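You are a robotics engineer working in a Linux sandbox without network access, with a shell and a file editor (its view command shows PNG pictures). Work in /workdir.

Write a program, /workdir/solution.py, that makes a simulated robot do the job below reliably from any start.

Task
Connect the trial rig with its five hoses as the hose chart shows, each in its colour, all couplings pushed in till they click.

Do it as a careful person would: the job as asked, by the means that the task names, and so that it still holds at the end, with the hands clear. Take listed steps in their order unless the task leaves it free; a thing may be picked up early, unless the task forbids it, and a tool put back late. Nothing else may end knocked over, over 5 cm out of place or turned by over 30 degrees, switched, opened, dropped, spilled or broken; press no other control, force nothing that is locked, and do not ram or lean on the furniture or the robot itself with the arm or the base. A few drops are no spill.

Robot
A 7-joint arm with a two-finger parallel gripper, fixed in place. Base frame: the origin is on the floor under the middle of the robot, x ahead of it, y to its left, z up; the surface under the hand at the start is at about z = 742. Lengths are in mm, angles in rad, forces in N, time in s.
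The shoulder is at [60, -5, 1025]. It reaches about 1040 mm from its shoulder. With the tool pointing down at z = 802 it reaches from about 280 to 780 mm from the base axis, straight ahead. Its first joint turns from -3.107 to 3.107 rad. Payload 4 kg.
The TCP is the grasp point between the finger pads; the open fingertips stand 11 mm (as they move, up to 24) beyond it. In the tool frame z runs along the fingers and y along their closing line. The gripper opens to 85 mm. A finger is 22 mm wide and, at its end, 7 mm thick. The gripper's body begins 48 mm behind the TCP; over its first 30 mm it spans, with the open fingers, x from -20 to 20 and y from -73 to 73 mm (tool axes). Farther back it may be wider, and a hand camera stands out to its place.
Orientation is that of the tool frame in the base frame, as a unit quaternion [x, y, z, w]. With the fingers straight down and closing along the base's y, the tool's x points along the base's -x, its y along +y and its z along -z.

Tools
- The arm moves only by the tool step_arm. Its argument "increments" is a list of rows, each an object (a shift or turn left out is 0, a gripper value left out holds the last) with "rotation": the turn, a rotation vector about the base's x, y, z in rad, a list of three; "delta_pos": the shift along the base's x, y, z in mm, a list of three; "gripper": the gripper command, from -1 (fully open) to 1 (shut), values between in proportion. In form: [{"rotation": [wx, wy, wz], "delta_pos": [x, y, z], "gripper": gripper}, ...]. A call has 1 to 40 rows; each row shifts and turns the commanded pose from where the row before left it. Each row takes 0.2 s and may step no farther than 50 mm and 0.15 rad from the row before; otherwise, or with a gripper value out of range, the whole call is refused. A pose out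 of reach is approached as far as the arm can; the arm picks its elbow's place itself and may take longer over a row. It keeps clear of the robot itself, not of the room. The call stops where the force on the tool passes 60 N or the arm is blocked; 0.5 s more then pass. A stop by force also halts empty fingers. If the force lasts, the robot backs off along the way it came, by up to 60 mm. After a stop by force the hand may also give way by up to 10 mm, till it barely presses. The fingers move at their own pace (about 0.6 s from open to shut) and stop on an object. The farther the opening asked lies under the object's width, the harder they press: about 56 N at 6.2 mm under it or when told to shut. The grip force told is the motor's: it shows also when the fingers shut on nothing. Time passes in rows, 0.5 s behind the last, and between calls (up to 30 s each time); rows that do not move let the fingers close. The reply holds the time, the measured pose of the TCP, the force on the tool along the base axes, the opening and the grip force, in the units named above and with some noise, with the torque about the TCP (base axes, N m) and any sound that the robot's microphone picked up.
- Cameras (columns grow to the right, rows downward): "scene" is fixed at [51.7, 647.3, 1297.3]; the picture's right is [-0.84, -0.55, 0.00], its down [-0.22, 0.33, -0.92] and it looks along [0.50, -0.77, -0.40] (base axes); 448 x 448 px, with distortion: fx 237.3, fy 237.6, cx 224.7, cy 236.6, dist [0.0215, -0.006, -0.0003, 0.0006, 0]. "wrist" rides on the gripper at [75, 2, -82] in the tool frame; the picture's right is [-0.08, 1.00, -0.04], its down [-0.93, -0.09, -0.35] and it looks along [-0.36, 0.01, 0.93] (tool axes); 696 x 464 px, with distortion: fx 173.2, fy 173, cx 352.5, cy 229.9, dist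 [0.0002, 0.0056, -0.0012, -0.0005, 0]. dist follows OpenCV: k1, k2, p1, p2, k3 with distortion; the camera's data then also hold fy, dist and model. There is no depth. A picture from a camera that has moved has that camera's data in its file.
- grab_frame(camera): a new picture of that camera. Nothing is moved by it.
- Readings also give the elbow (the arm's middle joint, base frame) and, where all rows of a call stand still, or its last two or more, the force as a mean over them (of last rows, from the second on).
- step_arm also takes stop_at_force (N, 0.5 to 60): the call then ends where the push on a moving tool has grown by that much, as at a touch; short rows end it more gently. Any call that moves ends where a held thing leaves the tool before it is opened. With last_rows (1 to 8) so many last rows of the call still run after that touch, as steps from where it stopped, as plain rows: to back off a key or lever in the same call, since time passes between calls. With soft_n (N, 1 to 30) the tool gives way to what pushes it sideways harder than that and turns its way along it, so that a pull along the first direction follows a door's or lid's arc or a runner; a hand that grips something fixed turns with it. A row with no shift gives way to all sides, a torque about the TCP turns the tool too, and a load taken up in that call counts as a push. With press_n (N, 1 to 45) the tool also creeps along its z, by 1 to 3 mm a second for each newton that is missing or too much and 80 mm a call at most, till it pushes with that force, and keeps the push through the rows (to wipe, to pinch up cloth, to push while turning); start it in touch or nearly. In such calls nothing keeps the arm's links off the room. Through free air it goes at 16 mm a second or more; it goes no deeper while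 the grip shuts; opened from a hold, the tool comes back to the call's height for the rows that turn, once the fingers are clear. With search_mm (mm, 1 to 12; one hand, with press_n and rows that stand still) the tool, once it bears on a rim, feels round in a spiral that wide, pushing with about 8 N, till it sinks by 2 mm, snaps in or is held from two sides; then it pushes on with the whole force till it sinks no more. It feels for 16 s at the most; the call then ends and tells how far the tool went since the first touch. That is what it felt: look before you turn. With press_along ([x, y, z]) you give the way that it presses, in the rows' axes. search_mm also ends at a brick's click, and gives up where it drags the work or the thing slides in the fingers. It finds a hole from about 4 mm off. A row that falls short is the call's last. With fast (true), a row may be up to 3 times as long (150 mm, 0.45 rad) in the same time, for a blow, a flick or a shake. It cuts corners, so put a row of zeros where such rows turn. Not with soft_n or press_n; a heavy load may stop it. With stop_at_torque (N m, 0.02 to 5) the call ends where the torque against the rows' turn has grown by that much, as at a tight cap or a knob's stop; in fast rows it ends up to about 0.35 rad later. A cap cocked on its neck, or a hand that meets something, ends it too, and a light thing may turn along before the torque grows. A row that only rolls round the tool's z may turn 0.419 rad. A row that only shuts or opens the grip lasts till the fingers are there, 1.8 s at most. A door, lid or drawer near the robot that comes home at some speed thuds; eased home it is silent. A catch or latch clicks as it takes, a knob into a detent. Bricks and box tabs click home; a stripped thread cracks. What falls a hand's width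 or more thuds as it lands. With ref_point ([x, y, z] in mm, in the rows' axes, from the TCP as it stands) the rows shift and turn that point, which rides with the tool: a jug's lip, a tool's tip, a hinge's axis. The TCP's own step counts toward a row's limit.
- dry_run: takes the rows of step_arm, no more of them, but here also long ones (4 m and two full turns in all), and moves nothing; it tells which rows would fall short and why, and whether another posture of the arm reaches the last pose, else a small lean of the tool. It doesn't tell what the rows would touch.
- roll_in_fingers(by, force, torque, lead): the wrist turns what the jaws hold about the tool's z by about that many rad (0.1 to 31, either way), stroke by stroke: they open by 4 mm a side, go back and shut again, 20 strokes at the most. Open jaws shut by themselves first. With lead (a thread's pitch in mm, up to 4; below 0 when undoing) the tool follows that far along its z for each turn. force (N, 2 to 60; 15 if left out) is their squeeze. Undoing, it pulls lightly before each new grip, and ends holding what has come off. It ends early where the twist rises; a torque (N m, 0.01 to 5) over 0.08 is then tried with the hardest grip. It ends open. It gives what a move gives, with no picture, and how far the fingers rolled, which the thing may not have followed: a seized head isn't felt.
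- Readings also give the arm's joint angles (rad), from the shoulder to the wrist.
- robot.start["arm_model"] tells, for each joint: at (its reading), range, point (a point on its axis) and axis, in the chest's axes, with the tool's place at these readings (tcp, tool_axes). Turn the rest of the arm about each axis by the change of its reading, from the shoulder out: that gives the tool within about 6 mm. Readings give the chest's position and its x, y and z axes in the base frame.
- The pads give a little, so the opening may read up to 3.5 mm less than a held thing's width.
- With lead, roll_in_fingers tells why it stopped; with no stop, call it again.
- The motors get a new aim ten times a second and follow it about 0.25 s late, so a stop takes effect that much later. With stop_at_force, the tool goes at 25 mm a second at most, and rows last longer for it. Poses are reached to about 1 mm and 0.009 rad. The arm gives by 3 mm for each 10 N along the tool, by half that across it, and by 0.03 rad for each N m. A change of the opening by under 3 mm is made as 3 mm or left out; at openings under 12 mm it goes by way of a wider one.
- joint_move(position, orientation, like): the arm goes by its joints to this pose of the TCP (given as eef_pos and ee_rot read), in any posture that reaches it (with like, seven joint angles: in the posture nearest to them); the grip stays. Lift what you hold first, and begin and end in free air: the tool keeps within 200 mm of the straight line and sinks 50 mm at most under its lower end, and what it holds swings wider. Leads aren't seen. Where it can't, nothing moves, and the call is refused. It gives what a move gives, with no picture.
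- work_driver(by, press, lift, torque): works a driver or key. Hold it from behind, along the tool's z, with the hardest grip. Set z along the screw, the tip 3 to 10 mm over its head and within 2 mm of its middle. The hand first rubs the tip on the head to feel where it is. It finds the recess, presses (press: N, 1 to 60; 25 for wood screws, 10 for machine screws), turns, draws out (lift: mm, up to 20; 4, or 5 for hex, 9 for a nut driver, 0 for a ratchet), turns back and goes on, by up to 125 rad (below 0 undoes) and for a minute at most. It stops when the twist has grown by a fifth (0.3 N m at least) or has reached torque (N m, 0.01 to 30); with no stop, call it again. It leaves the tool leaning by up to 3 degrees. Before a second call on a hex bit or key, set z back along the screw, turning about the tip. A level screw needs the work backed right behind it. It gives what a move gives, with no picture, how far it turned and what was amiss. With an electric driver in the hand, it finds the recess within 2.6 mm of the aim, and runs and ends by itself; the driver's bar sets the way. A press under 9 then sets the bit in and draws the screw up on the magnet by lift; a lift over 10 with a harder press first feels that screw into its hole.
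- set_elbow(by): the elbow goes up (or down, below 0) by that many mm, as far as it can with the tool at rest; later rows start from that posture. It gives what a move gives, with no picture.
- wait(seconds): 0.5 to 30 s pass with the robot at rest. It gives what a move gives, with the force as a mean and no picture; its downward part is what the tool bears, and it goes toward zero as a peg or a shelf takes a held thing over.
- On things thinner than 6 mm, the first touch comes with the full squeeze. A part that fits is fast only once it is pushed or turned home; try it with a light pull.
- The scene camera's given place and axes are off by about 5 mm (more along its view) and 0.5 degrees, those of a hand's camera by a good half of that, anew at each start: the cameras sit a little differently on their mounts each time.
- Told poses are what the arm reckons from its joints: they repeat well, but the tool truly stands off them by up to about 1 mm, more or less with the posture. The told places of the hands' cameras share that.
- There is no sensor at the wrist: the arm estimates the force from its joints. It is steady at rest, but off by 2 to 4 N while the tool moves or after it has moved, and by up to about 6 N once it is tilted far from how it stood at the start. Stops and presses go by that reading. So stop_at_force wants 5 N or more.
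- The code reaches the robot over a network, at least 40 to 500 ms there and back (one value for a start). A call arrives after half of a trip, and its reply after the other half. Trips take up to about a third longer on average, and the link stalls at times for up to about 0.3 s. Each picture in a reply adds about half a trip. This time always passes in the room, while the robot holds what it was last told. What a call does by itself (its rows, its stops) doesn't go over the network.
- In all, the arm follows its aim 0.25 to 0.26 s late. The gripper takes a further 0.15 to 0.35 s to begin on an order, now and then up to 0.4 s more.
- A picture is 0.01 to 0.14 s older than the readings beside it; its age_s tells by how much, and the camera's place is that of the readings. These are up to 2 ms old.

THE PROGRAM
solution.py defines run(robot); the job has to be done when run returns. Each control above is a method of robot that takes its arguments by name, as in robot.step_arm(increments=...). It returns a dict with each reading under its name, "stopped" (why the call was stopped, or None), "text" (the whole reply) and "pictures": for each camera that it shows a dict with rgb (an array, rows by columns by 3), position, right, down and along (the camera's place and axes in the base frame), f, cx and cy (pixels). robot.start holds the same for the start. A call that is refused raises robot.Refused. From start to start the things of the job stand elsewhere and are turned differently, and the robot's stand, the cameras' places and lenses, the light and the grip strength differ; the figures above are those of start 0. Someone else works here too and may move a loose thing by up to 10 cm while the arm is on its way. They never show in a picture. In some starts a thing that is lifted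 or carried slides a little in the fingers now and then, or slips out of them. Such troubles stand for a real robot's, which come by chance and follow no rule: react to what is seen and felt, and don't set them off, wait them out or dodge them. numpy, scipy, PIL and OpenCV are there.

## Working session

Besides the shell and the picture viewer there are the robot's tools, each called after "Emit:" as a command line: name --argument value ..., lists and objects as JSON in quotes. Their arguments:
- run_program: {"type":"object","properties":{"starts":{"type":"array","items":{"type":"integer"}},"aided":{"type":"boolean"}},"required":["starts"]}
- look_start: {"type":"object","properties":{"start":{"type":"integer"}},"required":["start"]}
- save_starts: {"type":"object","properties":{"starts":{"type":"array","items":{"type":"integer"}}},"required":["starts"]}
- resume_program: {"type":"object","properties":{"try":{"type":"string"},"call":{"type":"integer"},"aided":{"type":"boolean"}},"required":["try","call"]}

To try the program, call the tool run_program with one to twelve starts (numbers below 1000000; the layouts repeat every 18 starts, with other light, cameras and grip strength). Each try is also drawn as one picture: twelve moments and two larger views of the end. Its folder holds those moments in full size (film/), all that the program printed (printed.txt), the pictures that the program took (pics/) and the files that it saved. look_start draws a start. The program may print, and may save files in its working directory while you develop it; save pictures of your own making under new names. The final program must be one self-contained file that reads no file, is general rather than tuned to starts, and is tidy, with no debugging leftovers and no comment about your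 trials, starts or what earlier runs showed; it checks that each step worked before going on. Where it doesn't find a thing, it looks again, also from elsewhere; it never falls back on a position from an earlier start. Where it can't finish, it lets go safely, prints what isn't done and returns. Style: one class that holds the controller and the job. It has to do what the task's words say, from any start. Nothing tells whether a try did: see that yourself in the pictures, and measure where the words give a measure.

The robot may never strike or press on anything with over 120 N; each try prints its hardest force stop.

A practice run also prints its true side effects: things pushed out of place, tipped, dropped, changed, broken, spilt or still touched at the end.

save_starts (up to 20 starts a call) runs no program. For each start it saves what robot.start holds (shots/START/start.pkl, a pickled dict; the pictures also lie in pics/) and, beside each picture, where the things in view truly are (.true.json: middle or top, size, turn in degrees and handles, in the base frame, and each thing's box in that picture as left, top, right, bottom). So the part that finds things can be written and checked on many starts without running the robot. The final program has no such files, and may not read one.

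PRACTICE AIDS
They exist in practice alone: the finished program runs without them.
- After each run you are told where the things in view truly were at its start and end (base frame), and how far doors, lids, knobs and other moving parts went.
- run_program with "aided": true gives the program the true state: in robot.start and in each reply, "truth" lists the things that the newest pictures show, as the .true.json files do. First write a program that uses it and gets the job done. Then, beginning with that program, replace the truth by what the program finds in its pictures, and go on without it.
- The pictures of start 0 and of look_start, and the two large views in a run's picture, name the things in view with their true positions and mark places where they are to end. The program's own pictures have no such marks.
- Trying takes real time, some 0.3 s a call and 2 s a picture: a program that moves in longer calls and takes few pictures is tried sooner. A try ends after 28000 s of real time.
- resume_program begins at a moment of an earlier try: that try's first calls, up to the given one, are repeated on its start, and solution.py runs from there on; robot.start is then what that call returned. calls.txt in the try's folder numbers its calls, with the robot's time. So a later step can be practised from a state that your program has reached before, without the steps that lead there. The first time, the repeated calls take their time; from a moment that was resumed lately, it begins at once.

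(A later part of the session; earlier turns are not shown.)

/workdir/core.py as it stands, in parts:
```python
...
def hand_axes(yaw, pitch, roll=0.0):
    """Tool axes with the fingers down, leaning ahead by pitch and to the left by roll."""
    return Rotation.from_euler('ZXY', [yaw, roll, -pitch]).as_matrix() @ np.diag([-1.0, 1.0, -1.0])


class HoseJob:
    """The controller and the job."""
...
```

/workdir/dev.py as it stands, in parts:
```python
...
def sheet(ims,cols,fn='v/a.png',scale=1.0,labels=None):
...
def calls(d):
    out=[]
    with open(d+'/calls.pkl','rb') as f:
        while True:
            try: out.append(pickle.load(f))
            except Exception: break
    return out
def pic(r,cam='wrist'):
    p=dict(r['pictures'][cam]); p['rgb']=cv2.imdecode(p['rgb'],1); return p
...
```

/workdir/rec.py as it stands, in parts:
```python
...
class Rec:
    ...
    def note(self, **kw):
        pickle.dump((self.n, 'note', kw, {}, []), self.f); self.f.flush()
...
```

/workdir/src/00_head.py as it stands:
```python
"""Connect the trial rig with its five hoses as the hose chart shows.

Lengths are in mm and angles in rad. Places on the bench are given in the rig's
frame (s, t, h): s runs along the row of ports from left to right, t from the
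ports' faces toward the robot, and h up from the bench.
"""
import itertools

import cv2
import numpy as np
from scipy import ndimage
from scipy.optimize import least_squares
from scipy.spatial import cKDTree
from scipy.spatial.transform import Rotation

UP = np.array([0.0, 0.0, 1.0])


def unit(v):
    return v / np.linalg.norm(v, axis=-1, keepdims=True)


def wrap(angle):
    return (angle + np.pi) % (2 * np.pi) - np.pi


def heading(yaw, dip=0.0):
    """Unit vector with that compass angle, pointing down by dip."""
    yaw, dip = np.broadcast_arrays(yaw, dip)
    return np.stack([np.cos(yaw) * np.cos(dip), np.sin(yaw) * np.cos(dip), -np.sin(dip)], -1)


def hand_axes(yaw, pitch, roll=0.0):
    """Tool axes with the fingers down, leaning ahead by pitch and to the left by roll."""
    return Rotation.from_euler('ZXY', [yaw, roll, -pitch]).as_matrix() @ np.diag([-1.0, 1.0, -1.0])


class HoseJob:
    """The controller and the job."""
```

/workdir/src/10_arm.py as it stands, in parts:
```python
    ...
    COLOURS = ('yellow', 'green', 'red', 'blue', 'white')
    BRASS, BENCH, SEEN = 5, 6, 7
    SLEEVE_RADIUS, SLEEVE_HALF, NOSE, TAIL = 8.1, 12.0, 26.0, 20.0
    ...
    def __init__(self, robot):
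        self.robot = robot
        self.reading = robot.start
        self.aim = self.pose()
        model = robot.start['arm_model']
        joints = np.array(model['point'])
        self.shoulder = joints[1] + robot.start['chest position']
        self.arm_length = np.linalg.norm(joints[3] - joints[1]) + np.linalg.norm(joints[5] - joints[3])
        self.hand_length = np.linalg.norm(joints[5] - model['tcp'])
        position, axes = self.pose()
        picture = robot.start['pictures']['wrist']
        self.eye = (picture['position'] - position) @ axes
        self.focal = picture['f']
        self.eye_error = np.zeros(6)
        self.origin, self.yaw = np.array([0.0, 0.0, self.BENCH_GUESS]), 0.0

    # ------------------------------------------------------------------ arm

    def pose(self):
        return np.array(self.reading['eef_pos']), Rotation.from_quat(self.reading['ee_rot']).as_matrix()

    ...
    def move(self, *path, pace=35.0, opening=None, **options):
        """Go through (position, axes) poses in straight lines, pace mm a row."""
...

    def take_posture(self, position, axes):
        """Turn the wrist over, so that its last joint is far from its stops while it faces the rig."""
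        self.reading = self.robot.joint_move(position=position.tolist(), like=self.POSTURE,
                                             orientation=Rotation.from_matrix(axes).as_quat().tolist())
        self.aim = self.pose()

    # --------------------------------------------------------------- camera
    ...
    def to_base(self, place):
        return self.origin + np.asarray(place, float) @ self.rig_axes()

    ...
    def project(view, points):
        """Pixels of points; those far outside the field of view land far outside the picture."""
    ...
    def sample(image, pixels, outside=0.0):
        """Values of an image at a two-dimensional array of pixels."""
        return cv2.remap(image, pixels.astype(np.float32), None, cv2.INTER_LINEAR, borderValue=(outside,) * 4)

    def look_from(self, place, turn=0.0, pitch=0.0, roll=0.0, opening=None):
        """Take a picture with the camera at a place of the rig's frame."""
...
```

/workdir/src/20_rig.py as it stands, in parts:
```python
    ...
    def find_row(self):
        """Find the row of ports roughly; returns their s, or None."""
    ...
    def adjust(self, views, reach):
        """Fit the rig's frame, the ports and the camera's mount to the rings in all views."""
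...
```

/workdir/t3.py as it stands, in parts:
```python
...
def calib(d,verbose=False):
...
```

```bash
cd /workdir && cat src/20_rig.py src/40_see.py
```

```text
    # ------------------------------------------------------------------ rig

    def ring_candidates(self, view):
        """Places at the ports' height of brass spots of a ring's size on a dark ground."""
        rgb = cv2.GaussianBlur(view['rgb'], (0, 0), 0.7)
        warmth = (rgb[..., 0] - rgb[..., 2]) / (rgb[..., 0] + rgb[..., 2] + 30)
        light = rgb[..., :2].mean(-1)
        found = []
        for level in (0.22, 0.15, 0.08, 0.3):
            count, labels, stats, middles = cv2.connectedComponentsWithStats((warmth > level).astype(np.uint8))
            places = self.cast(view, middles, UP * (self.origin[2] + self.PORT_HEIGHT))
            for k in range(1, count):
                x, y, w, h, area = stats[k]
                depth = (places[k] - view['at']) @ view['axes'][2]
                radius = self.RING_RADIUS * view['lens'][0, 0] / max(depth, 1.0)
                if not (80 < depth < 900 and 0.8 < area / radius ** 2 < 5 and 1.4 < max(w, h) / radius < 4):
                    continue
                window = np.s_[max(y - 4, 0):y + h + 4, max(x - 4, 0):x + w + 4]
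                spot = labels[window] == k
                around = ndimage.binary_dilation(spot, iterations=3) & ~ndimage.binary_dilation(spot)
                if (np.median(light[window][around]) < 0.85 * np.percentile(light[window][spot], 70)
                        and np.median(warmth[window][around]) < np.percentile(warmth[window][spot], 70) - 0.13
                        and all(np.linalg.norm(places[k] - other) > 15 for other in found)):
                    found.append(places[k])
        return np.array(found).reshape(-1, 3)

    @staticmethod
    def longest_row(places):
        """The most places that lie well apart on one line."""
        best = places[:0]
        for a, b in itertools.combinations(places, 2):
            if not 80 < np.linalg.norm(b - a) < 720:
                continue
            along = unit(b - a)
            run = (places - a) @ along
            near = (np.abs(np.cross(along, places - a)[:, 2]) < 7) & (run > -1) & (run < (b - a) @ along + 1)
            row = places[near][np.argsort(run[near])]
            row = row[np.r_[True, np.diff(row @ along) > 35]]
            if len(row) > len(best):
                best = row
        return best

    def face_row(self, row):
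        """Set the rig's frame by a row of ports; returns their s."""
        middle = row.mean(0)
        along = np.linalg.svd(row - middle)[2][0]
        ahead = np.cross(UP, along)
        ahead *= np.sign(ahead @ (middle - self.shoulder))
        self.yaw = np.arctan2(ahead[1], ahead[0])
        self.origin = middle - UP * self.PORT_HEIGHT
        self.origin = self.to_base([self.to_rig(row)[:, 0].min(), 0, 0])
        return np.sort(self.to_rig(row)[:, 0])

    def find_row(self):
        """Find the row of ports roughly; returns their s, or None."""
        self.take_posture(np.array([380.0, 100.0, self.origin[2] + 300]), hand_axes(0.0, 0.3))
        for swing in (0.0, -0.7, 0.6, -1.3, 1.2):
            self.move((np.array([*(390 * heading(swing + 0.25)[:2]), self.origin[2] + 270]), hand_axes(swing, 0.3)))
            row = self.longest_row(self.ring_candidates(self.shoot()))
            if len(row) < 5:
                continue
            span, seen = self.face_row(row)[-1], np.zeros((0, 3))
            for s in (span / 2, span / 2 - 200, span / 2 + 200, span / 2 - 330, span / 2 + 330):
                seen = np.vstack([seen, self.ring_candidates(self.look_from([s, 240, 270], pitch=0.4))])
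                row = self.longest_row(seen[np.abs(self.to_rig(seen)[:, 1]) < 40])
                if len(row) == self.PORTS:
                    return self.face_row(row)
        return None

    def port_place(self, port):
        return np.array([self.ports[port], 0.0, self.PORT_HEIGHT])

    def sight_ring(self, view, port, reach):
        """The pixel of a port's middle, sought within reach mm of where it is expected, or None."""
        grid = np.arange(-reach - 15, reach + 15.1, 0.5)
        across, up = np.meshgrid(grid, grid)
        place = self.port_place(port)
        pixels = self.project(view, self.to_base(place + np.stack([across, 0 * up, up], -1)))
        rim = self.project(view, self.to_base(place + [[-14, 0, 0], [14, 0, 0], [0, 0, -14], [0, 0, 14]]))
        size = np.linalg.svd([rim[1] - rim[0], rim[3] - rim[2]])[1][1]
        off_axis = unit(self.to_base(place) - view['at']) @ view['axes'][2]
        if size < 8 or off_axis < 0.66 or rim.min() < 2 or (rim > np.array(view['rgb'].shape[1::-1]) - 3).any():
            return None
        patch = self.sample(view['rgb'] @ np.float32([1.0, 0.3, -0.7]), pixels)
        radius = np.hypot(across, up)[2 * reach:-2 * reach, 2 * reach:-2 * reach]
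        ring = np.float32((radius > self.BORE_RADIUS) & (radius < self.RING_RADIUS))
        match = cv2.matchTemplate(patch, cv2.GaussianBlur(ring, (0, 0), 30 / size), cv2.TM_CCOEFF_NORMED)
        i, k = np.unravel_index(match.argmax(), match.shape)
        if match[i, k] < 0.82 or not (0 < i < 4 * reach and 0 < k < 4 * reach):
            return None
        peak = [n + (a - c) / (2 * (a - 2 * b + c)) for n, (a, b, c) in
                ((k, match[i, k - 1:k + 2]), (i, match[i - 1:i + 2, k]))]
        return self.project(view, self.to_base(place + [peak[0] / 2 - reach, 0, peak[1] / 2 - reach]))

    def adjust(self, views, reach):
        """Fit the rig's frame, the ports and the camera's mount to the rings in all views."""
        views = [self.mounted(view, self.eye_error) for view in views]
        sights = [{port: pixel for port in range(self.PORTS)
                   if (pixel := self.sight_ring(view, port, reach)) is not None} for view in views]
        guess = np.r_[np.zeros(6), self.origin, self.yaw, self.ports[1:]]
        spread = np.r_[[2.5] * 3, [0.005] * 3, [20.0] * 3, 0.05, [20.0] * (self.PORTS - 1)]

        def misses(x):
            values = guess + x * spread
            self.eye_error, self.origin, self.yaw = values[:6], values[6:9], values[9]
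            self.ports = np.r_[0.0, values[10:]]
            middles = self.to_base([self.port_place(port) for port in range(self.PORTS)])
            return np.concatenate([0.3 * x] + [
                (self.project(self.mounted(view, self.eye_error), middles[list(seen)]) - list(seen.values())).ravel()
                for view, seen in zip(views, sights) if seen])

        left = misses(least_squares(misses, np.zeros(len(guess)), loss='soft_l1', f_scale=0.5).x)[len(guess):]
        counts = [sum(port in seen for seen in sights) for port in range(self.PORTS)]
        self.dbg = counts, left, sights
        return min(counts) >= 2 and np.median(np.abs(left)) < 0.7

    # ---------------------------------------------------------------- hoses

    @staticmethod
    def finger_tip(opening):
        """How far the fingertips stand beyond the TCP."""
        return np.interp(opening, [0, 16, 32, 50, 70, 85], [23.5, 23.5, 23.0, 21.0, 16.0, 10.0])

    def clear_of_hand(self, view):
        """Mask of the pixels that the gripper doesn't hide."""
        rows, columns = view['rgb'].shape[:2]
        pixels = np.stack(np.meshgrid(np.arange(1.5, columns, 4), np.arange(1.5, rows, 4)), -1)
        position, axes = view['hand']
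        points = self.cast(view, pixels, position + 11 * axes[:, 0], axes[:, 0])
        ahead = (points - view['at']) @ view['axes'][2] > 0
        _, y, z = ((points - position) @ axes).T
        y, back, half = np.abs(y), self.finger_tip(view['opening']) - z, view['opening'] / 2
        hand = (z < -42) | ((back > -2) & (y > 0.62 * half - 1) & ((y < half + 17) | (back > 36)))
        clear = np.uint8(~(hand & ahead)).reshape(pixels.shape[:2])
        clear = cv2.resize(cv2.erode(clear, np.ones((3, 3))), (columns, rows), interpolation=cv2.INTER_NEAREST)
        clear[:3] = 0
        return clear.astype(np.float32)

    def classify(self, view):
        """Add to a view how much each pixel looks like each hose, like brass and like the bench.

        Hues are taken against the bench's own colour, which takes out the cast of light and camera.
        """
        def ramp(value, low, high):
            return np.clip((value - low) / (high - low), 0, 1)

        rgb = cv2.GaussianBlur(view['rgb'], (0, 0), 0.6) + 10
        seen = self.clear_of_hand(view)
        tint = np.log(rgb[..., [0, 2]] / rgb[..., 1:2])
        strip = np.stack(np.meshgrid(np.arange(-150, self.ports[-1] + 250, 6), np.arange(20, 200, 6), [0]), -1)[:, :, 0]
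        pixels = self.project(view, self.to_base(strip))
        on_bench = self.sample(seen, pixels) > 0.99
        if on_bench.sum() > 50:
            self.bench_colour = np.median(self.sample(np.dstack([tint, rgb[..., 0]]), pixels)[on_bench], 0)
        tint -= self.bench_colour[:2]
        strength, hue = cv2.cartToPolar(tint[..., 0].copy(), tint[..., 1].copy(), angleInDegrees=True)
        lit = ramp(rgb.max(-1), 40, 65)

        def hued(middle, width, low, high, soft=10):
            return ramp(np.abs((hue - middle + 180) % 360 - 180), width + soft, width) * ramp(strength, low, high) * lit

        pale = np.minimum(rgb[..., 0], 1.15 * rgb[..., 1])
        ground = cv2.medianBlur(np.uint8(np.clip(pale, 0, 255)), 61).astype(np.float32)
        ground = np.maximum(ground, 0.9 * self.bench_colour[2])
        white = (ramp(pale / ground, 1.12, 1.34) * ramp(strength, 0.62, 0.45)
                 * ramp(tint[..., 0] - tint[..., 1], -0.04, 0.05))
        maps = [hued(274, 11, 0.32, 0.62, 9) * (1 - white), hued(222, 22, 0.2, 0.55), hued(350, 22, 0.25, 0.7),
                hued(128, 22, 0.13, 0.34), white, hued(297, 15, 0.25, 0.55, 12),
                ramp(strength, 0.16, 0.1) * ramp(rgb[..., 0] / self.bench_colour[2], 0.45, 0.6), np.ones_like(seen)]
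        view['maps'] = (np.dstack(maps) * seen[..., None]).astype(np.float32)
        return view

    def carve(self, views, low, high):
        """Rebuild the hoses over the bench from s = low to high out of several views.

        Returns the grid's corner, a volume per colour that is high inside that hose, and a map of the bare bench.
        """
        corner = np.array([low, 4.0, self.LEVELS[0]])
        size = int((high - low) / self.CELL), int(400 / self.CELL)
        sums = np.zeros((2, len(self.LEVELS), size[1], size[0], 4), np.float32)
        for view in views:
            maps = view['maps'].copy()
            maps[..., self.BRASS] = maps[..., self.SEEN] - maps[..., :self.BENCH].max(-1)
            rows, columns = maps.shape[:2]
            lookup = cv2.initUndistortRectifyMap(view['lens'], view['dist'], None, view['lens'], (columns, rows),
                                                 cv2.CV_32FC2)[0]
            lookup[np.linalg.norm(lookup - view['lens'][:2, 2], axis=-1) > 1.35 * view['lens'][0, 0]] = -9
            camera = view['lens'] @ view['axes']
            for total, part in zip(sums, (maps[..., :4], maps[..., 4:])):
                flat = self.sample(np.ascontiguousarray(part), lookup)
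                for layer, level in zip(total, self.LEVELS):
                    start = self.to_base([corner[0], corner[1], level]) - view['at']
                    warp = camera @ np.column_stack([*(self.CELL * self.rig_axes()[:2]), start])
                    layer += cv2.warpPerspective(flat, warp, size, flags=cv2.INTER_LINEAR | cv2.WARP_INVERSE_MAP)
        sums = np.concatenate(sums, -1)
        misses = sums[..., self.BRASS]
        volumes = [sums[..., k] / (sums[..., k] + 1.5 * misses + 0.7) for k in range(len(self.COLOURS))]
        return corner, volumes, sums[0, ..., self.BENCH] / np.maximum(sums[0, ..., self.SEEN], 1)

    def hose_points(self, corner, volume):
        """Places along the middle of whatever a volume holds, without stray specks."""
        smooth = ndimage.gaussian_filter(volume, (1.2, 0.6, 0.6))
        inside = smooth > 0.45
        labels, count = ndimage.label(inside, np.ones((3, 3, 3)))
        ridge = inside & (smooth >= ndimage.maximum_filter(smooth, (9, 1, 1)))
        ridge &= smooth > ndimage.maximum_filter(smooth, (5, 3, 3)) - 0.1
        ridge &= (np.bincount(labels[ridge & (smooth > 0.55)], minlength=count + 1) >= 8)[labels]
        return corner + self.CELL * np.argwhere(ridge)[:, ::-1]

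    def coupling_score(self, views, colour, poses):
        """How well couplings with these poses (s, t, h, turn, dip) explain the views, 1 at best."""
        middle = self.to_base(poses[:, :3])
        axis = heading(self.yaw + poses[:, 3], poses[:, 4])
        half, radius = self.SLEEVE_HALF, self.SLEEVE_RADIUS
        total, weight = 0.0, 20.0
        for view in views:
            ray = unit(middle - view['at'])
            side = np.cross(axis, ray)
            slant = np.clip((axis * ray).sum(1) / np.linalg.norm(side, axis=1), -2, 2)
            front = half + np.where(slant > 0, radius, 3.5) * slant
            rear = -half + np.where(slant > 0, 5.0, radius) * slant
            tip, end = self.NOSE + 2 * np.abs(slant), half + 5.3 * np.abs(slant)
            # along the axis, across it, weight of the hose's colour, weight of brass
            probes = [(a, b, w, 0) for a in (-9, -4.5, 0, 4.5, 9) for b, w in
                      ((0, 1), (radius - 1.4, 1), (1.4 - radius, 1), (radius + 1.6, -1), (-radius - 1.6, -1))]
            probes += [(way * (end + a), b, w, 0) for way in (-1, 1) for b in (-6, 6) for a, w in ((-2, 1), (2.5, -1))]
            probes += [(front - 2, 0, 1, 0), (rear + 2, 0, 1, 0), (front + 2.5, 0, -1, 1), (rear - 2.5, 0, -1, 1),
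                       ((front + tip) / 2, 0, 0, 1.5), (tip - 2.5, 0, -1, 1.5), (tip + 3, 0, -1, -1.5),
                       (-self.TAIL - 5, 0, 1.5, 0), (-self.TAIL - 10, 0, 1.5, 0)]
            along = np.stack([np.broadcast_to(probe[0], slant.shape) for probe in probes], 1)
            across, own, brass = np.array([probe[1:] for probe in probes], float).T
            points = middle[:, None] + along[..., None] * axis[:, None] + across[:, None] * unit(side)[:, None]
            found = self.sample(view['probe', colour], self.project(view, points))
            sharpness = np.minimum(view['lens'][0, 0] / np.linalg.norm(middle - view['at'], axis=1), 1.3) / 0.7
            sharpness = sharpness ** 2 / (1 + 0.5 * slant ** 2)
            total = total + sharpness * (found[..., 0] @ own + found[..., 1] @ brass)
            weight = weight + sharpness * (found[..., 2] @ (np.maximum(own, 0) + np.maximum(brass, 0)))
        return total / weight

    def views_of(self, views, colour, place):
        """The nearest views that show a place, made ready for coupling_score."""
        point = self.to_base(place)
        views = [view for view in sorted(views, key=lambda view: np.linalg.norm(view['at'] - point))
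                 if unit(point - view['at']) @ view['axes'][2] > 0.6
                 and self.sample(view['maps'][..., self.SEEN], self.project(view, point[None, None]))[0, 0] > 0.5][:5]
        for view in views:
            if ('probe', colour) not in view:
                maps = view['maps']
                hidden = np.delete(maps[..., :self.BRASS], colour, -1).max(-1) * (1 - maps[..., self.BRASS])
                view['probe', colour] = np.dstack([maps[..., colour], maps[..., self.BRASS],
                                                   maps[..., self.SEEN] - 0.7 * hidden])
        return views

    def refine_coupling(self, views, colour, pose, spread=1.0):
        """The best pose near a given one, and its score."""
        random = np.random.default_rng(0)
        pose, scatter = np.array(pose, float), np.diag(spread * np.array([3.0, 3.0, 3.0, 0.15, 0.15]))
        for _ in range(12):
            tries = pose + random.standard_normal((160, 5)) @ scatter.T
            best = tries[np.argsort(-self.coupling_score(views, colour, tries))[:20]]
            scatter = np.linalg.cholesky(0.7 * (best - pose).T @ (best - pose) / len(best) + 0.2 * scatter @ scatter.T)
            pose = best.mean(0)
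        pose[3] = wrap(pose[3])
        return pose, self.coupling_score(views, colour, pose[None])[0]

    def find_couplings(self, views, colour, corner, volume):
        """Poses of up to two couplings of a colour, the surest first."""
        thick = ndimage.gaussian_filter(np.maximum(volume - 0.3, 0), 2.2)
        peaks = np.argwhere((thick == ndimage.maximum_filter(thick, (9, 5, 5))) & (thick > 0.15))
        peaks = sorted(peaks, key=lambda peak: -thick[tuple(peak)])[:5]
        tries = np.array(list(itertools.product((-7, 0, 7), (-7, 0, 7), [0], np.arange(24) * np.pi / 12,
                                                (-0.4, 0, 0.4, 0.8))))
        found = []
        for peak in peaks:
            place = corner + self.CELL * peak[::-1]
            near = self.views_of(views, colour, place)
            if len(near) < 2:
                continue
            poses = tries + np.r_[place, 0, 0]
            scores = self.coupling_score(near, colour, poses)
            for _ in range(3):
                start = poses[scores.argmax()]
                found.append(self.refine_coupling(near, colour, start))
                alike = np.abs(wrap(poses[:, 3] - start[3])) < 1.0
                scores[alike & (np.linalg.norm(poses[:, :2] - start[:2], axis=1) < 12)] = -1
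        kept = []
        for pose, score in sorted(found, key=lambda entry: -entry[1]):
            if score > 0.42 and all(np.linalg.norm(pose[:3] - other[:3]) > 13 for other in kept):
                kept.append(np.r_[pose, score])
        self.dbg = found
        return kept
```

```bash
cd /workdir && cat build.py rec.py exp.py dev.py t3.py t6.py; ls runs
```

```text
import sys,glob
core=''.join(open(f).read() for f in sorted(glob.glob('/workdir/src/*.py')))
open('/workdir/core.py','w').write(core)
extra=''.join(open('/workdir/'+f).read() for f in sys.argv[1:])
open('/workdir/solution.py','w').write(core+('\n\n'+extra if extra else ''))
import pickle, time, traceback, sys
class Rec:
    def __init__(self, robot):
        self._r = robot; self.start = robot.start; self.Refused = robot.Refused
        self.f = open('calls.pkl', 'wb'); self.n = 0; self.truth = robot.start.get('truth')
        self._put('start', {}, robot.start)
    def _put(self, name, kw, r):
        st = [f.name for f in traceback.extract_stack()[:-2] if f.filename.endswith('solution.py')]
        r = dict(r); r['pictures'] = {k: dict(p, rgb=cv2.imencode('.png', np.asarray(p['rgb']))[1]) for k, p in r.get('pictures', {}).items()}
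        pickle.dump((self.n, name, kw, r, st), self.f); self.f.flush()
    def note(self, **kw):
        pickle.dump((self.n, 'note', kw, {}, []), self.f); self.f.flush()
    def __getattr__(self, name):
        def call(**kw):
            r = getattr(self._r, name)(**kw); self.n += 1
            self.truth = r.get('truth')
            self._put(name, kw, r)
            return r
        return call
def run(robot):
    r = Rec(robot); j = HoseJob(r)
    s = j.find_row()
    r.note(s=s, origin=j.origin, yaw=j.yaw)
    if s is None: print('no row'); return
    L = s[-1]
    for place, turn, pitch, roll in [([L - 90, 150, 190], 0.0, 0.45, 0), ([L - 30, 150, 210], 0.7, 0.45, 0), ([L - 260, 150, 210], -0.7, 0.45, 0),
            ([L / 2, 120, 240], 0, 0.1, 0.45), ([L / 2, 190, 170], 0, 0.7, 0), ([L / 2, 120, 240], 0, 0.1, -0.45),
            ([260, 150, 210], 0.7, 0.45, 0), ([60, 150, 210], -0.7, 0.45, 0), ([110, 150, 190], 0.0, 0.45, 0)]:
        j.look_from(place, turn, pitch, roll)
    j.look_from([L / 2, 120, 380], 0, 0.6)
    j.look_from([L / 2, 0, 400], 0, 1.0)
    j.look_from([L / 2, 200, 380], 0, 0.1)
    for x in np.linspace(20, L - 20, 4):
        j.look_from([x, 280, 270], 0, 0.05)
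    for x in np.linspace(L - 20, 20, 4):
        j.look_from([x, 150, 230], 0, 0.05)
import numpy as np, cv2, json, pickle, glob
class Cam:
    def __init__(s,p):
        s.rgb=np.asarray(p['rgb']); s.pos=np.array(p['position'],float)
        s.R=np.array([p['right'],p['down'],p['along']],float)
        s.K=np.array([[p['f'],0,p['cx']],[0,p.get('fy',p['f']),p['cy']],[0,0,1.]]); s.d=np.array(p.get('dist',np.zeros(5)),float)
    def proj(s,P):
        P=np.asarray(P,float); q=(P-s.pos)@s.R.T
        z=np.maximum(q[...,2],1e-3); x=q[...,0]/z; y=q[...,1]/z; r2=np.minimum(x*x+y*y,6); k1,k2,p1,p2,k3=s.d
        g=1+k1*r2+k2*r2*r2
        return np.stack([s.K[0,0]*(x*g+2*p1*x*y+p2*(r2+2*x*x))+s.K[0,2], s.K[1,1]*(y*g+p1*(r2+2*y*y)+2*p2*x*y)+s.K[1,2]],-1)
    def ray(s,uv):
        uv=np.asarray(uv,float)
        n=cv2.undistortPointsIter(uv.reshape(-1,1,2),s.K,s.d,None,None,(3,50,1e-8)).reshape(-1,2)
        v=np.c_[n,np.ones(len(n))]@s.R; v/=np.linalg.norm(v,axis=1,keepdims=True)
        return v.reshape(uv.shape[:-1]+(3,))
    def onz(s,uv,z):
        v=s.ray(uv); return s.pos+v*((z-s.pos[2])/v[...,2:3])
    def sample(s,P):
        uv=s.proj(P).astype(np.float32); return cv2.remap(s.rgb,uv[...,0],uv[...,1],cv2.INTER_CUBIC)
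def load(fn):
    p=json.load(open(fn.replace('.png','.json'))); p['rgb']=cv2.imread(fn)[...,::-1].copy(); return p
def tri(cs,uvs):
    A=np.zeros((3,3));b=np.zeros(3)
    for c,uv in zip(cs,uvs):
        v=c.ray(uv); M=np.eye(3)-np.outer(v,v); A+=M;b+=M@c.pos
    P=np.linalg.solve(A,b); return P,[np.round(c.proj(P)-uv,1) for c,uv in zip(cs,uvs)]
def save(fn,rgb): cv2.imwrite(fn,np.ascontiguousarray(rgb[...,::-1]))
def sheet(ims,cols,fn='v/a.png',scale=1.0,labels=None):
    ims=[cv2.resize(np.ascontiguousarray(m),None,fx=scale,fy=scale,interpolation=cv2.INTER_AREA if scale<1 else cv2.INTER_CUBIC) for m in ims]
    H=max(m.shape[0] for m in ims);W=max(m.shape[1] for m in ims)
    rows=(len(ims)+cols-1)//cols; out=np.zeros((rows*H,cols*W,3),np.uint8)
    for i,m in enumerate(ims):
        if m.ndim==2: m=np.dstack([m]*3)
        m=np.ascontiguousarray(m); cv2.putText(m,str(labels[i] if labels else i),(4,16),0,0.5,(255,255,0),1)
        out[i//cols*H:i//cols*H+m.shape[0],i%cols*W:i%cols*W+m.shape[1]]=m
    save(fn,out)
def calls(d):
    out=[]
    with open(d+'/calls.pkl','rb') as f:
        while True:
            try: out.append(pickle.load(f))
            except Exception: break
    return out
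def pic(r,cam='wrist'):
    p=dict(r['pictures'][cam]); p['rgb']=cv2.imdecode(p['rgb'],1); return p
class FakeRobot:
    def __init__(s,cs):
        s.start=dict(cs[0][3]); s.start['pictures']={k:pic(cs[0][3],k) for k in cs[0][3]['pictures']}
from dev import *
from core import *
import time,sys
np.set_printoptions(suppress=True,linewidth=200)
def calib(d,verbose=False):
    cs=calls(d); j=HoseJob(FakeRobot(cs))
    n=[c[2] for c in cs if c[1]=='note'][0]
    j.origin,j.yaw,j.ports=n['origin'],n['yaw'],n['s']
    G=[c for c in cs if c[1]=='grab_frame']
    V=[j.make_view(pic(c[3])) for c in G]
    for reach in (20,12,5):
        t=time.time(); ok=j.adjust(V[1:-11],reach)
        if verbose: print(ok,j.dbg[0],np.round(np.percentile(np.abs(j.dbg[1]),[50,90,100]),2),np.round(j.eye_error[:3],1),np.round(np.degrees(j.eye_error[3:]),2),np.round(j.origin,1),round(np.degrees(j.yaw),2),round(time.time()-t,1))
    return j,cs,[j.mounted(v,j.eye_error) for v in V],G
if __name__=='__main__':
  for st in [1,13,22,26,28]:
    j,cs,V,G=calib(f'runs/008_start{st}',True)
    tr=[t for t in cs[0][3]['truth'] if 'coupl' in t['name']]
    print('   ports',np.round(j.ports,1),'true z',np.median([t['foot_top_z'][0] for t in tr]),np.median([t['centre'][2] for t in tr]),tr[0]['size'])
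from t3 import *
COL=np.array([[255,230,0],[0,220,60],[255,40,40],[60,110,255],[255,255,255]])
def allviews(j,cs):
    V=[]
    for c in cs:
        if 'eef_pos' in c[3]: j.reading=c[3]
        if c[1]=='grab_frame': V.append(j.make_view(pic(c[3]))); V[-1]['n']=c[0]
    return V
if __name__=='__main__':
  ims=[]
  for st in [1,13,22,26,28]:
    j,cs,V,G=calib(f'runs/008_start{st}')
    V=allviews(j,cs)[-8:]
    t0=time.time(); V=[j.classify(v) for v in V]; t1=time.time()
    corner,vols,bench=j.carve(V,-120,780); t2=time.time()
    im=np.dstack([bench*70]*3).astype(np.uint8); im=cv2.resize(im,None,fx=2,fy=2)
    side=np.zeros((95,im.shape[1],3),np.uint8)
    truth={}
    for c in G:
        for t in c[3]['truth']: truth[t['name'],tuple(t['centre'])]=t
    for k,vol in enumerate(vols):
        P=j.hose_points(corner,vol)
        for p in (P-corner).astype(int): im[p[1]:p[1]+2,p[0]:p[0]+2]=COL[k]; side[92-p[2]:94-p[2],p[0]:p[0]+2]=COL[k]
        out=[]
        for c in j.find_couplings(V,k,corner,vol):
            a=heading(j.yaw+c[3],c[4]); m=j.to_base(c[:3])+3*a
            t=min((t for t in truth.values() if t['name']==j.COLOURS[k]+' coupling'),key=lambda t:np.linalg.norm(t['centre']-m))
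            e=m-t['centre']
            out.append('%.2f ax%.1f lat%.1f z%.1f yaw%.0f dip%.0f/%d'%(c[5],e@a,e@np.cross(UP,a),e[2],(np.degrees(j.yaw+c[3])-t['yaw'])%180-90,np.degrees(c[4]),90-t['tilt']))
            q=j.to_rig(m+23*a)-corner; p=c[:3]-corner
            cv2.arrowedLine(im,(int(p[0]),int(p[1])),(int(q[0]),int(q[1])),(255,0,255),1,tipLength=.3)
        print(st,j.COLOURS[k],' | '.join(out))
    print('time',t1-t0,t2-t1,time.time()-t2)
    ims.append(np.vstack([im,side]))
  sheet(ims,2)
002_start1
004_start1
005_start1
005_start9
006_start4
007_start4
008_start0
008_start1
008_start13
008_start22
008_start26
008_start28
```

View /workdir/start0/pics/000_scene.png

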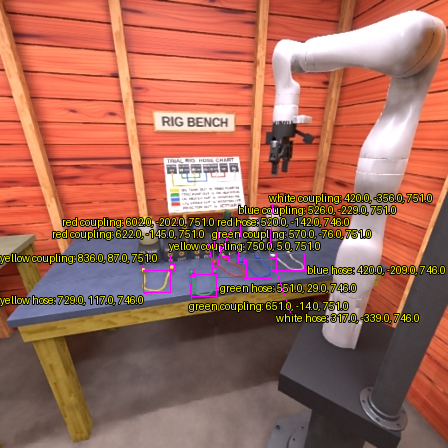

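```bash
cd /workdir && python3 -c "
from dev import *
ims=[]
for st in [1,13,22,26,28]:
    cs=calls(f'runs/008_start{st}'); G=[c for c in cs if c[1]=='grab_frame']
    ims.append(pic(G[12][3])['rgb'])
ims.append(pic(G[13][3])['rgb'])
sheet(ims,2)
"
```

```text
(no output)
```

View /workdir/v/a.png

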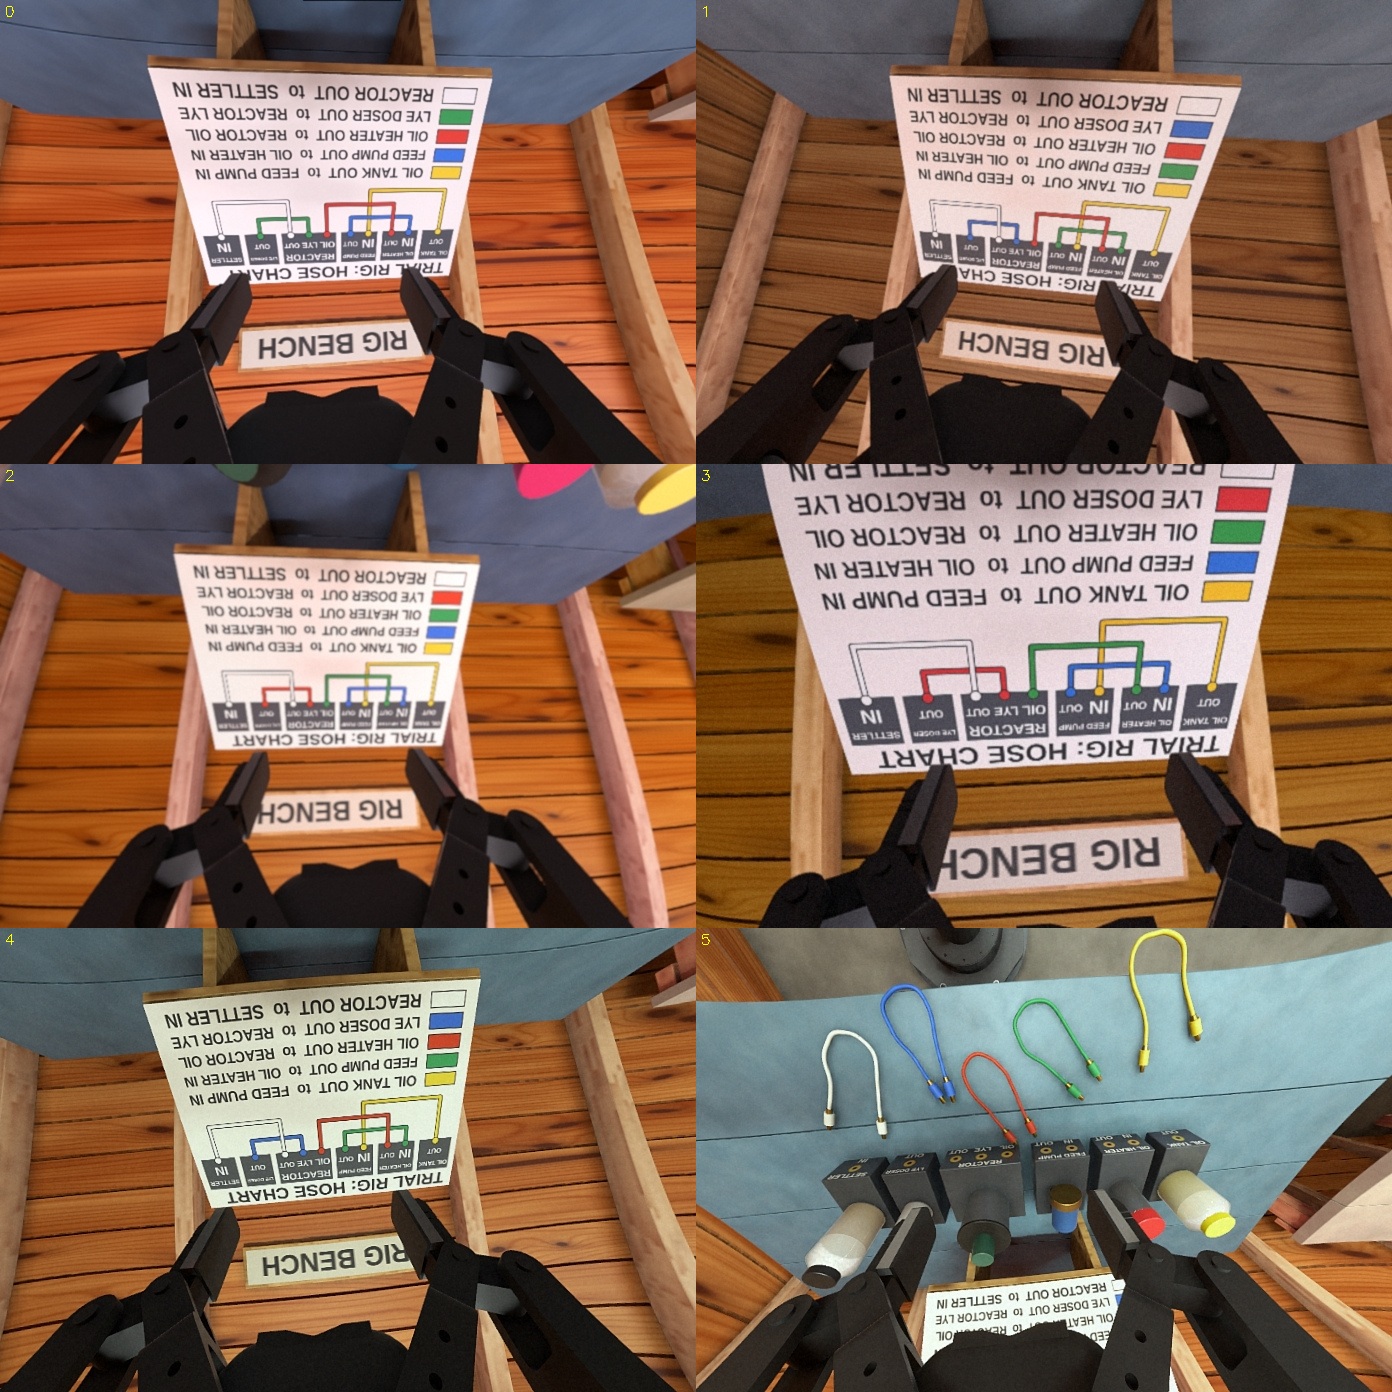

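```bash
cd /workdir && cat > src/30_chart.py <<'EOF'
    # ---------------------------------------------------------------- chart

    def scan_chart(self, view):
        """Scan the chart like a bar code. Returns the colours of each line that crosses all ten drawn hose ends."""
        s, h = np.meshgrid(np.arange(-250.0, self.ports[-1] + 250), np.arange(50.0, 800.0, 2))
        readings = []
        for slope in np.linspace(-0.06, 0.06, 7):
            plane = np.stack([s, np.full_like(s, -self.CHART_DISTANCE), h + slope * (s - s.mean())], -1)
            rgb = self.sample(view['rgb'], self.project(view, self.to_base(plane)))
            pale = cv2.GaussianBlur(rgb, (0, 0), 1).min(-1)
            outlines = cv2.findContours(np.uint8(pale > 0.7 * np.percentile(pale, 97)), cv2.RETR_EXTERNAL,
                                        cv2.CHAIN_APPROX_SIMPLE)[0]
            if not outlines:
                continue
            sheet = cv2.fillPoly(np.zeros(s.shape, np.uint8), [max(outlines, key=cv2.contourArea)], 1)
            sheet = cv2.erode(sheet, np.ones((7, 21)))
            rgb = cv2.blur(rgb, (3, 3)) + 10
            ink = np.log(cv2.morphologyEx(rgb, cv2.MORPH_CLOSE, np.ones((1, 25))) / rgb)
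            ink = ndimage.gaussian_filter1d(ink, 3, 1) * sheet[..., None]
            for line in ink[sheet.any(1)]:
                marks = line[find_peaks(line.mean(1), prominence=0.035, distance=14)[0]]
                colours = tuple(self.ink_colour(mark) for mark in marks)
                if sorted(colours) == sorted(2 * list(range(len(self.COLOURS)))):
                    readings.append(colours)
        return readings

    def ink_colour(self, ink):
        """The hose's colour that a mark stands for, from how much red, green and blue it takes from the paper."""
        if np.ptp(ink) < 0.08:
            return self.COLOURS.index('white')
        hue = np.arctan2(ink[1] - ink[2], ink[1] - ink[0])
        return int(np.abs(wrap(hue - np.radians(self.HUES))).argmin())

    def read_chart(self):
        """Set the two ports of each hose. Two pictures have to agree."""
        verdicts = []
        for shift, t, pitch in ((0, 0, 1.0), (60, -30, 1.1), (-60, -30, 1.1), (0, 80, 0.9), (150, 0, 1.2), (-150, 0, 1.2)):
            readings = self.scan_chart(self.look_from([self.ports[-1] / 2 + shift, t, 400], pitch=pitch))
            if not readings:
                continue
            verdict = max(readings, key=readings.count)
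            if verdict in verdicts:
                self.links = [np.flatnonzero(np.array(verdict) == colour) for colour in range(len(self.COLOURS))]
                return True
            verdicts.append(verdict)
        return False

EOF
sed -i 's/^from scipy.spatial import cKDTree/from scipy.signal import find_peaks\nfrom scipy.spatial import cKDTree/' src/00_head.py
sed -i "s/^    BRASS, BENCH, SEEN = 5, 6, 7/    HUES = (274, 222, 350, 128)\n    CHART_DISTANCE = 380.0\n    BRASS, BENCH, SEEN = 5, 6, 7/" src/10_arm.py
python3 build.py rec.py exp.py
cat > t7.py <<'EOF'
from t6 import *
from collections import Counter
ims=[]
for st in [1,13,22,26,28]:
    j,cs,V,G=calib(f'runs/008_start{st}')
    for k in (11,12):
        t=time.time(); print(st,k,Counter(j.scan_chart(V[k])),round(time.time()-t,1))
        s, h = np.meshgrid(np.arange(-250.0, j.ports[-1] + 250), np.arange(800.0,50.0,-1))
        ims.append(np.uint8(j.sample(V[k]['rgb'],j.project(V[k],j.to_base(np.stack([s,0*s-380,h],-1))))))
sheet(ims,4,scale=0.33)
EOF
python3 t7.py
```

```text
1 11 Counter() 0.6
1 12 Counter({(0, 3, 2, 0, 3, 2, 1, 4, 1, 4): 44}) 0.6
13 11 Counter() 0.6
13 12 Counter({(0, 1, 2, 0, 1, 2, 3, 4, 3, 4): 30, (0, 1, 2, 0, 1, 2, 3, 3, 4, 4): 1}) 0.6
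22 11 Counter() 0.5
22 12 Counter({(0, 3, 1, 0, 3, 1, 2, 4, 2, 4): 45}) 0.5
26 11 Counter() 0.5
26 12 Counter({(0, 3, 1, 0, 3, 1, 2, 4, 2, 4): 41, (0, 3, 1, 0, 3, 1, 2, 2, 4, 4): 1}) 0.6
28 11 Counter() 0.5
28 12 Counter({(0, 1, 2, 0, 1, 2, 3, 4, 3, 4): 29}) 0.6
```

View /workdir/v/a.png

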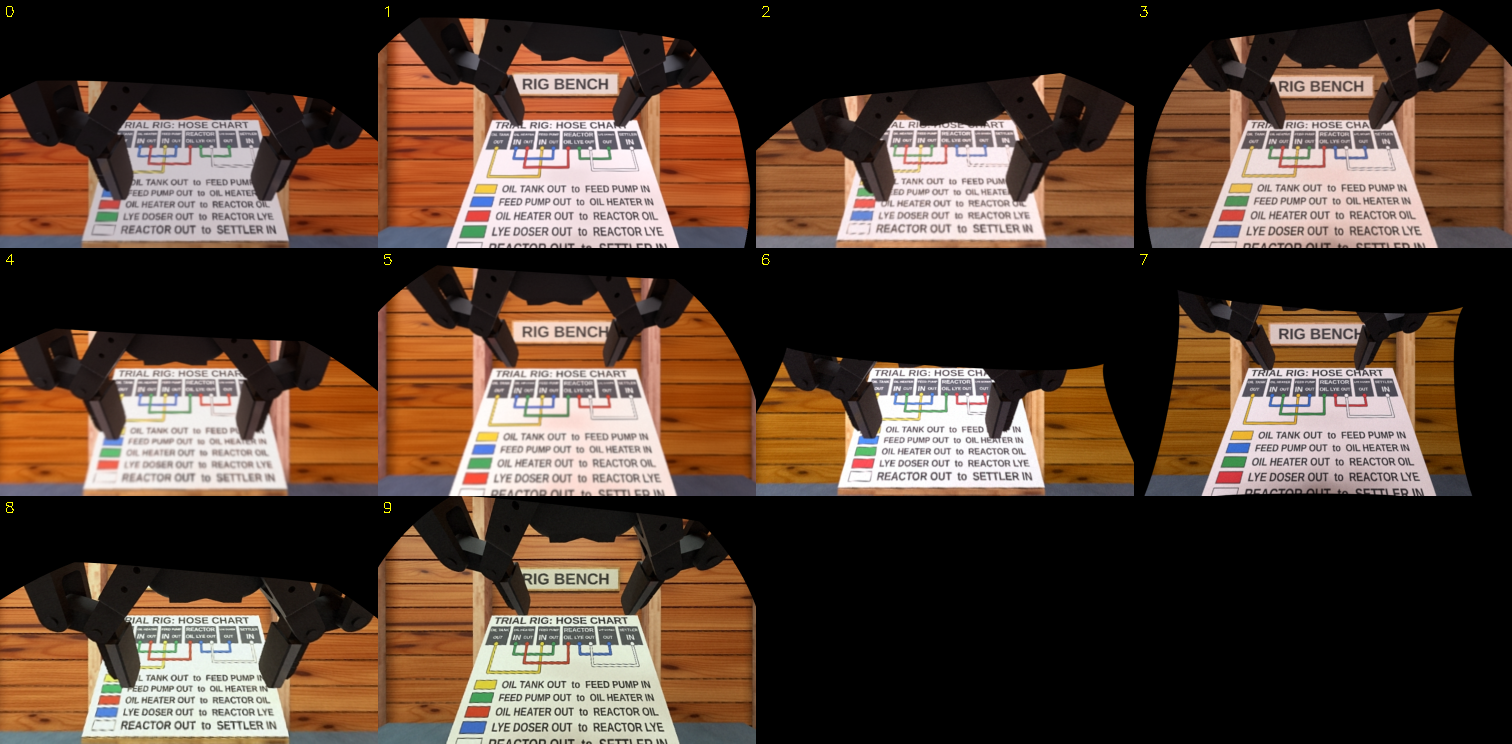

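```bash
cd /workdir && python3 - <<'EOF'
import re
def sub(fn,a,b):
    s=open(fn).read(); assert a in s,(fn,a); open(fn,'w').write(s.replace(a,b))
sub('src/30_chart.py','''            if not readings:
                continue
            verdict = max(readings, key=readings.count)
''','''            verdict = max(readings, key=readings.count, default=None)
            if readings.count(verdict) < 4:
                continue
''')
sub('src/10_arm.py','''    def take_posture(self, position, axes):
        """Turn the wrist over, so that its last joint is far from its stops while it faces the rig."""
        self.reading = self.robot.joint_move(position=position.tolist(), like=self.POSTURE,
                                             orientation=Rotation.from_matrix(axes).as_quat().tolist())
        self.aim = self.pose()
''','''    def take_posture(self):
        """Turn the wrist over, so that its last joint is far from its stops while it faces the rig."""
        for x, y, h, pitch in ((380, 100, 300, 0.3), (480, 100, 400, 0.9), (500, 100, 420, 1.3), (420, -100, 400, 0.6)):
            position, axes = np.array([x, y, self.origin[2] + h]), hand_axes(0.0, pitch)
            for _ in range(2):
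                try:
                    self.reading = self.robot.joint_move(position=position.tolist(), like=self.POSTURE,
                                                         orientation=Rotation.from_matrix(axes).as_quat().tolist())
                    self.aim = self.pose()
                except self.robot.Refused:
                    self.move((position, axes))
                if self.reading['joint angles'][5] < 0:
                    return
''')
sub('src/10_arm.py','''        self.origin, self.yaw = np.array([0.0, 0.0, self.BENCH_GUESS]), 0.0
''','''        self.origin, self.yaw = np.array([0.0, 0.0, self.BENCH_GUESS]), 0.0
        self.ports = self.links = self.bench_colour = None
''')
sub('src/20_rig.py','''        self.take_posture(np.array([380.0, 100.0, self.origin[2] + 300]), hand_axes(0.0, 0.3))
''','')
s=open('src/20_rig.py').read()
s+='''    def find_rig(self):
        """Find the ports and measure them from many sides."""
        for lift in (0, 30, -20):
            self.ports = self.find_row()
            if self.ports is None:
                continue
            end = self.ports[-1]
            stations = [(end - 90, 150, 190, 0, 0.45, 0), (end - 30, 150, 210, 0.7, 0.45, 0),
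                        (end - 260, 150, 210, -0.7, 0.45, 0), (end / 2, 120, 240, 0, 0.1, 0.45),
                        (end / 2, 190, 170, 0, 0.7, 0), (end / 2, 120, 240, 0, 0.1, -0.45),
                        (260, 150, 210, 0.7, 0.45, 0), (60, 150, 210, -0.7, 0.45, 0), (110, 150, 190, 0, 0.45, 0)]
            views = [self.look_from([s, t, h + lift], *turns) for s, t, h, *turns in stations]
            if [self.adjust(views, reach) for reach in (20, 12, 5)][-1]:
                return True
        return False

'''
open('src/20_rig.py','w').write(s)
EOF
cat > exp.py <<'EOF'
def run(robot):
    r = Rec(robot); j = HoseJob(r)
    j.take_posture()
    print('posture', np.round(j.reading['joint angles'],1), r.n)
    if not j.find_rig(): print('no rig'); return
    r.note(ports=j.ports, origin=j.origin, yaw=j.yaw, eye_error=j.eye_error)
    print(j.dbg[0], j.read_chart(), j.links and [l.tolist() for l in j.links])
    r.note(survey=1)
    L = j.ports[-1]
    xs = np.linspace(-110, L + 300, 13)
    for x in xs[::2]:
        j.look_from([x, 265, 250], 0, 0.05)
    for x in xs[1::2][::-1]:
        j.look_from([x, 115, 240], 0, -0.1)
EOF
python3 build.py rec.py exp.py; python3 -c "
from dev import *
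cs=calls('runs/008_start1'); print([k for k in cs[2][3]]); print(cs[0][3]['arm_model']['range'])"
```

```text
['stopped', 'text', 'time_s', 'eef_pos', 'ee_rot', 'wrist_force', 'ft_torque', 'opening', 'gripper_force', 'joint angles', 'elbow', "joints allow a turn about the tool's z of", 'chest position', 'chest axes', 'truth', 'pictures']
[[-3.05433, 3.05433], [-2.19911, 2.19911], [-3.05433, 3.05433], [0.03491, 2.53073], [-3.05433, 3.05433], [-2.04204, 2.04204], [-3.05433, 3.05433]]
```

```bash
cd /workdir && ls src && tail -20 solution.py && python3 -c "import solution"
```

```text
00_head.py
10_arm.py
20_rig.py
30_chart.py
40_see.py
        def call(**kw):
            r = getattr(self._r, name)(**kw); self.n += 1
            self.truth = r.get('truth')
            self._put(name, kw, r)
            return r
        return call
def run(robot):
    r = Rec(robot); j = HoseJob(r)
    j.take_posture()
    print('posture', np.round(j.reading['joint angles'],1), r.n)
    if not j.find_rig(): print('no rig'); return
    r.note(ports=j.ports, origin=j.origin, yaw=j.yaw, eye_error=j.eye_error)
    print(j.dbg[0], j.read_chart(), j.links and [l.tolist() for l in j.links])
    r.note(survey=1)
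    L = j.ports[-1]
    xs = np.linspace(-110, L + 300, 13)
    for x in xs[::2]:
        j.look_from([x, 265, 250], 0, 0.05)
    for x in xs[1::2][::-1]:
        j.look_from([x, 115, 240], 0, -0.1)
```

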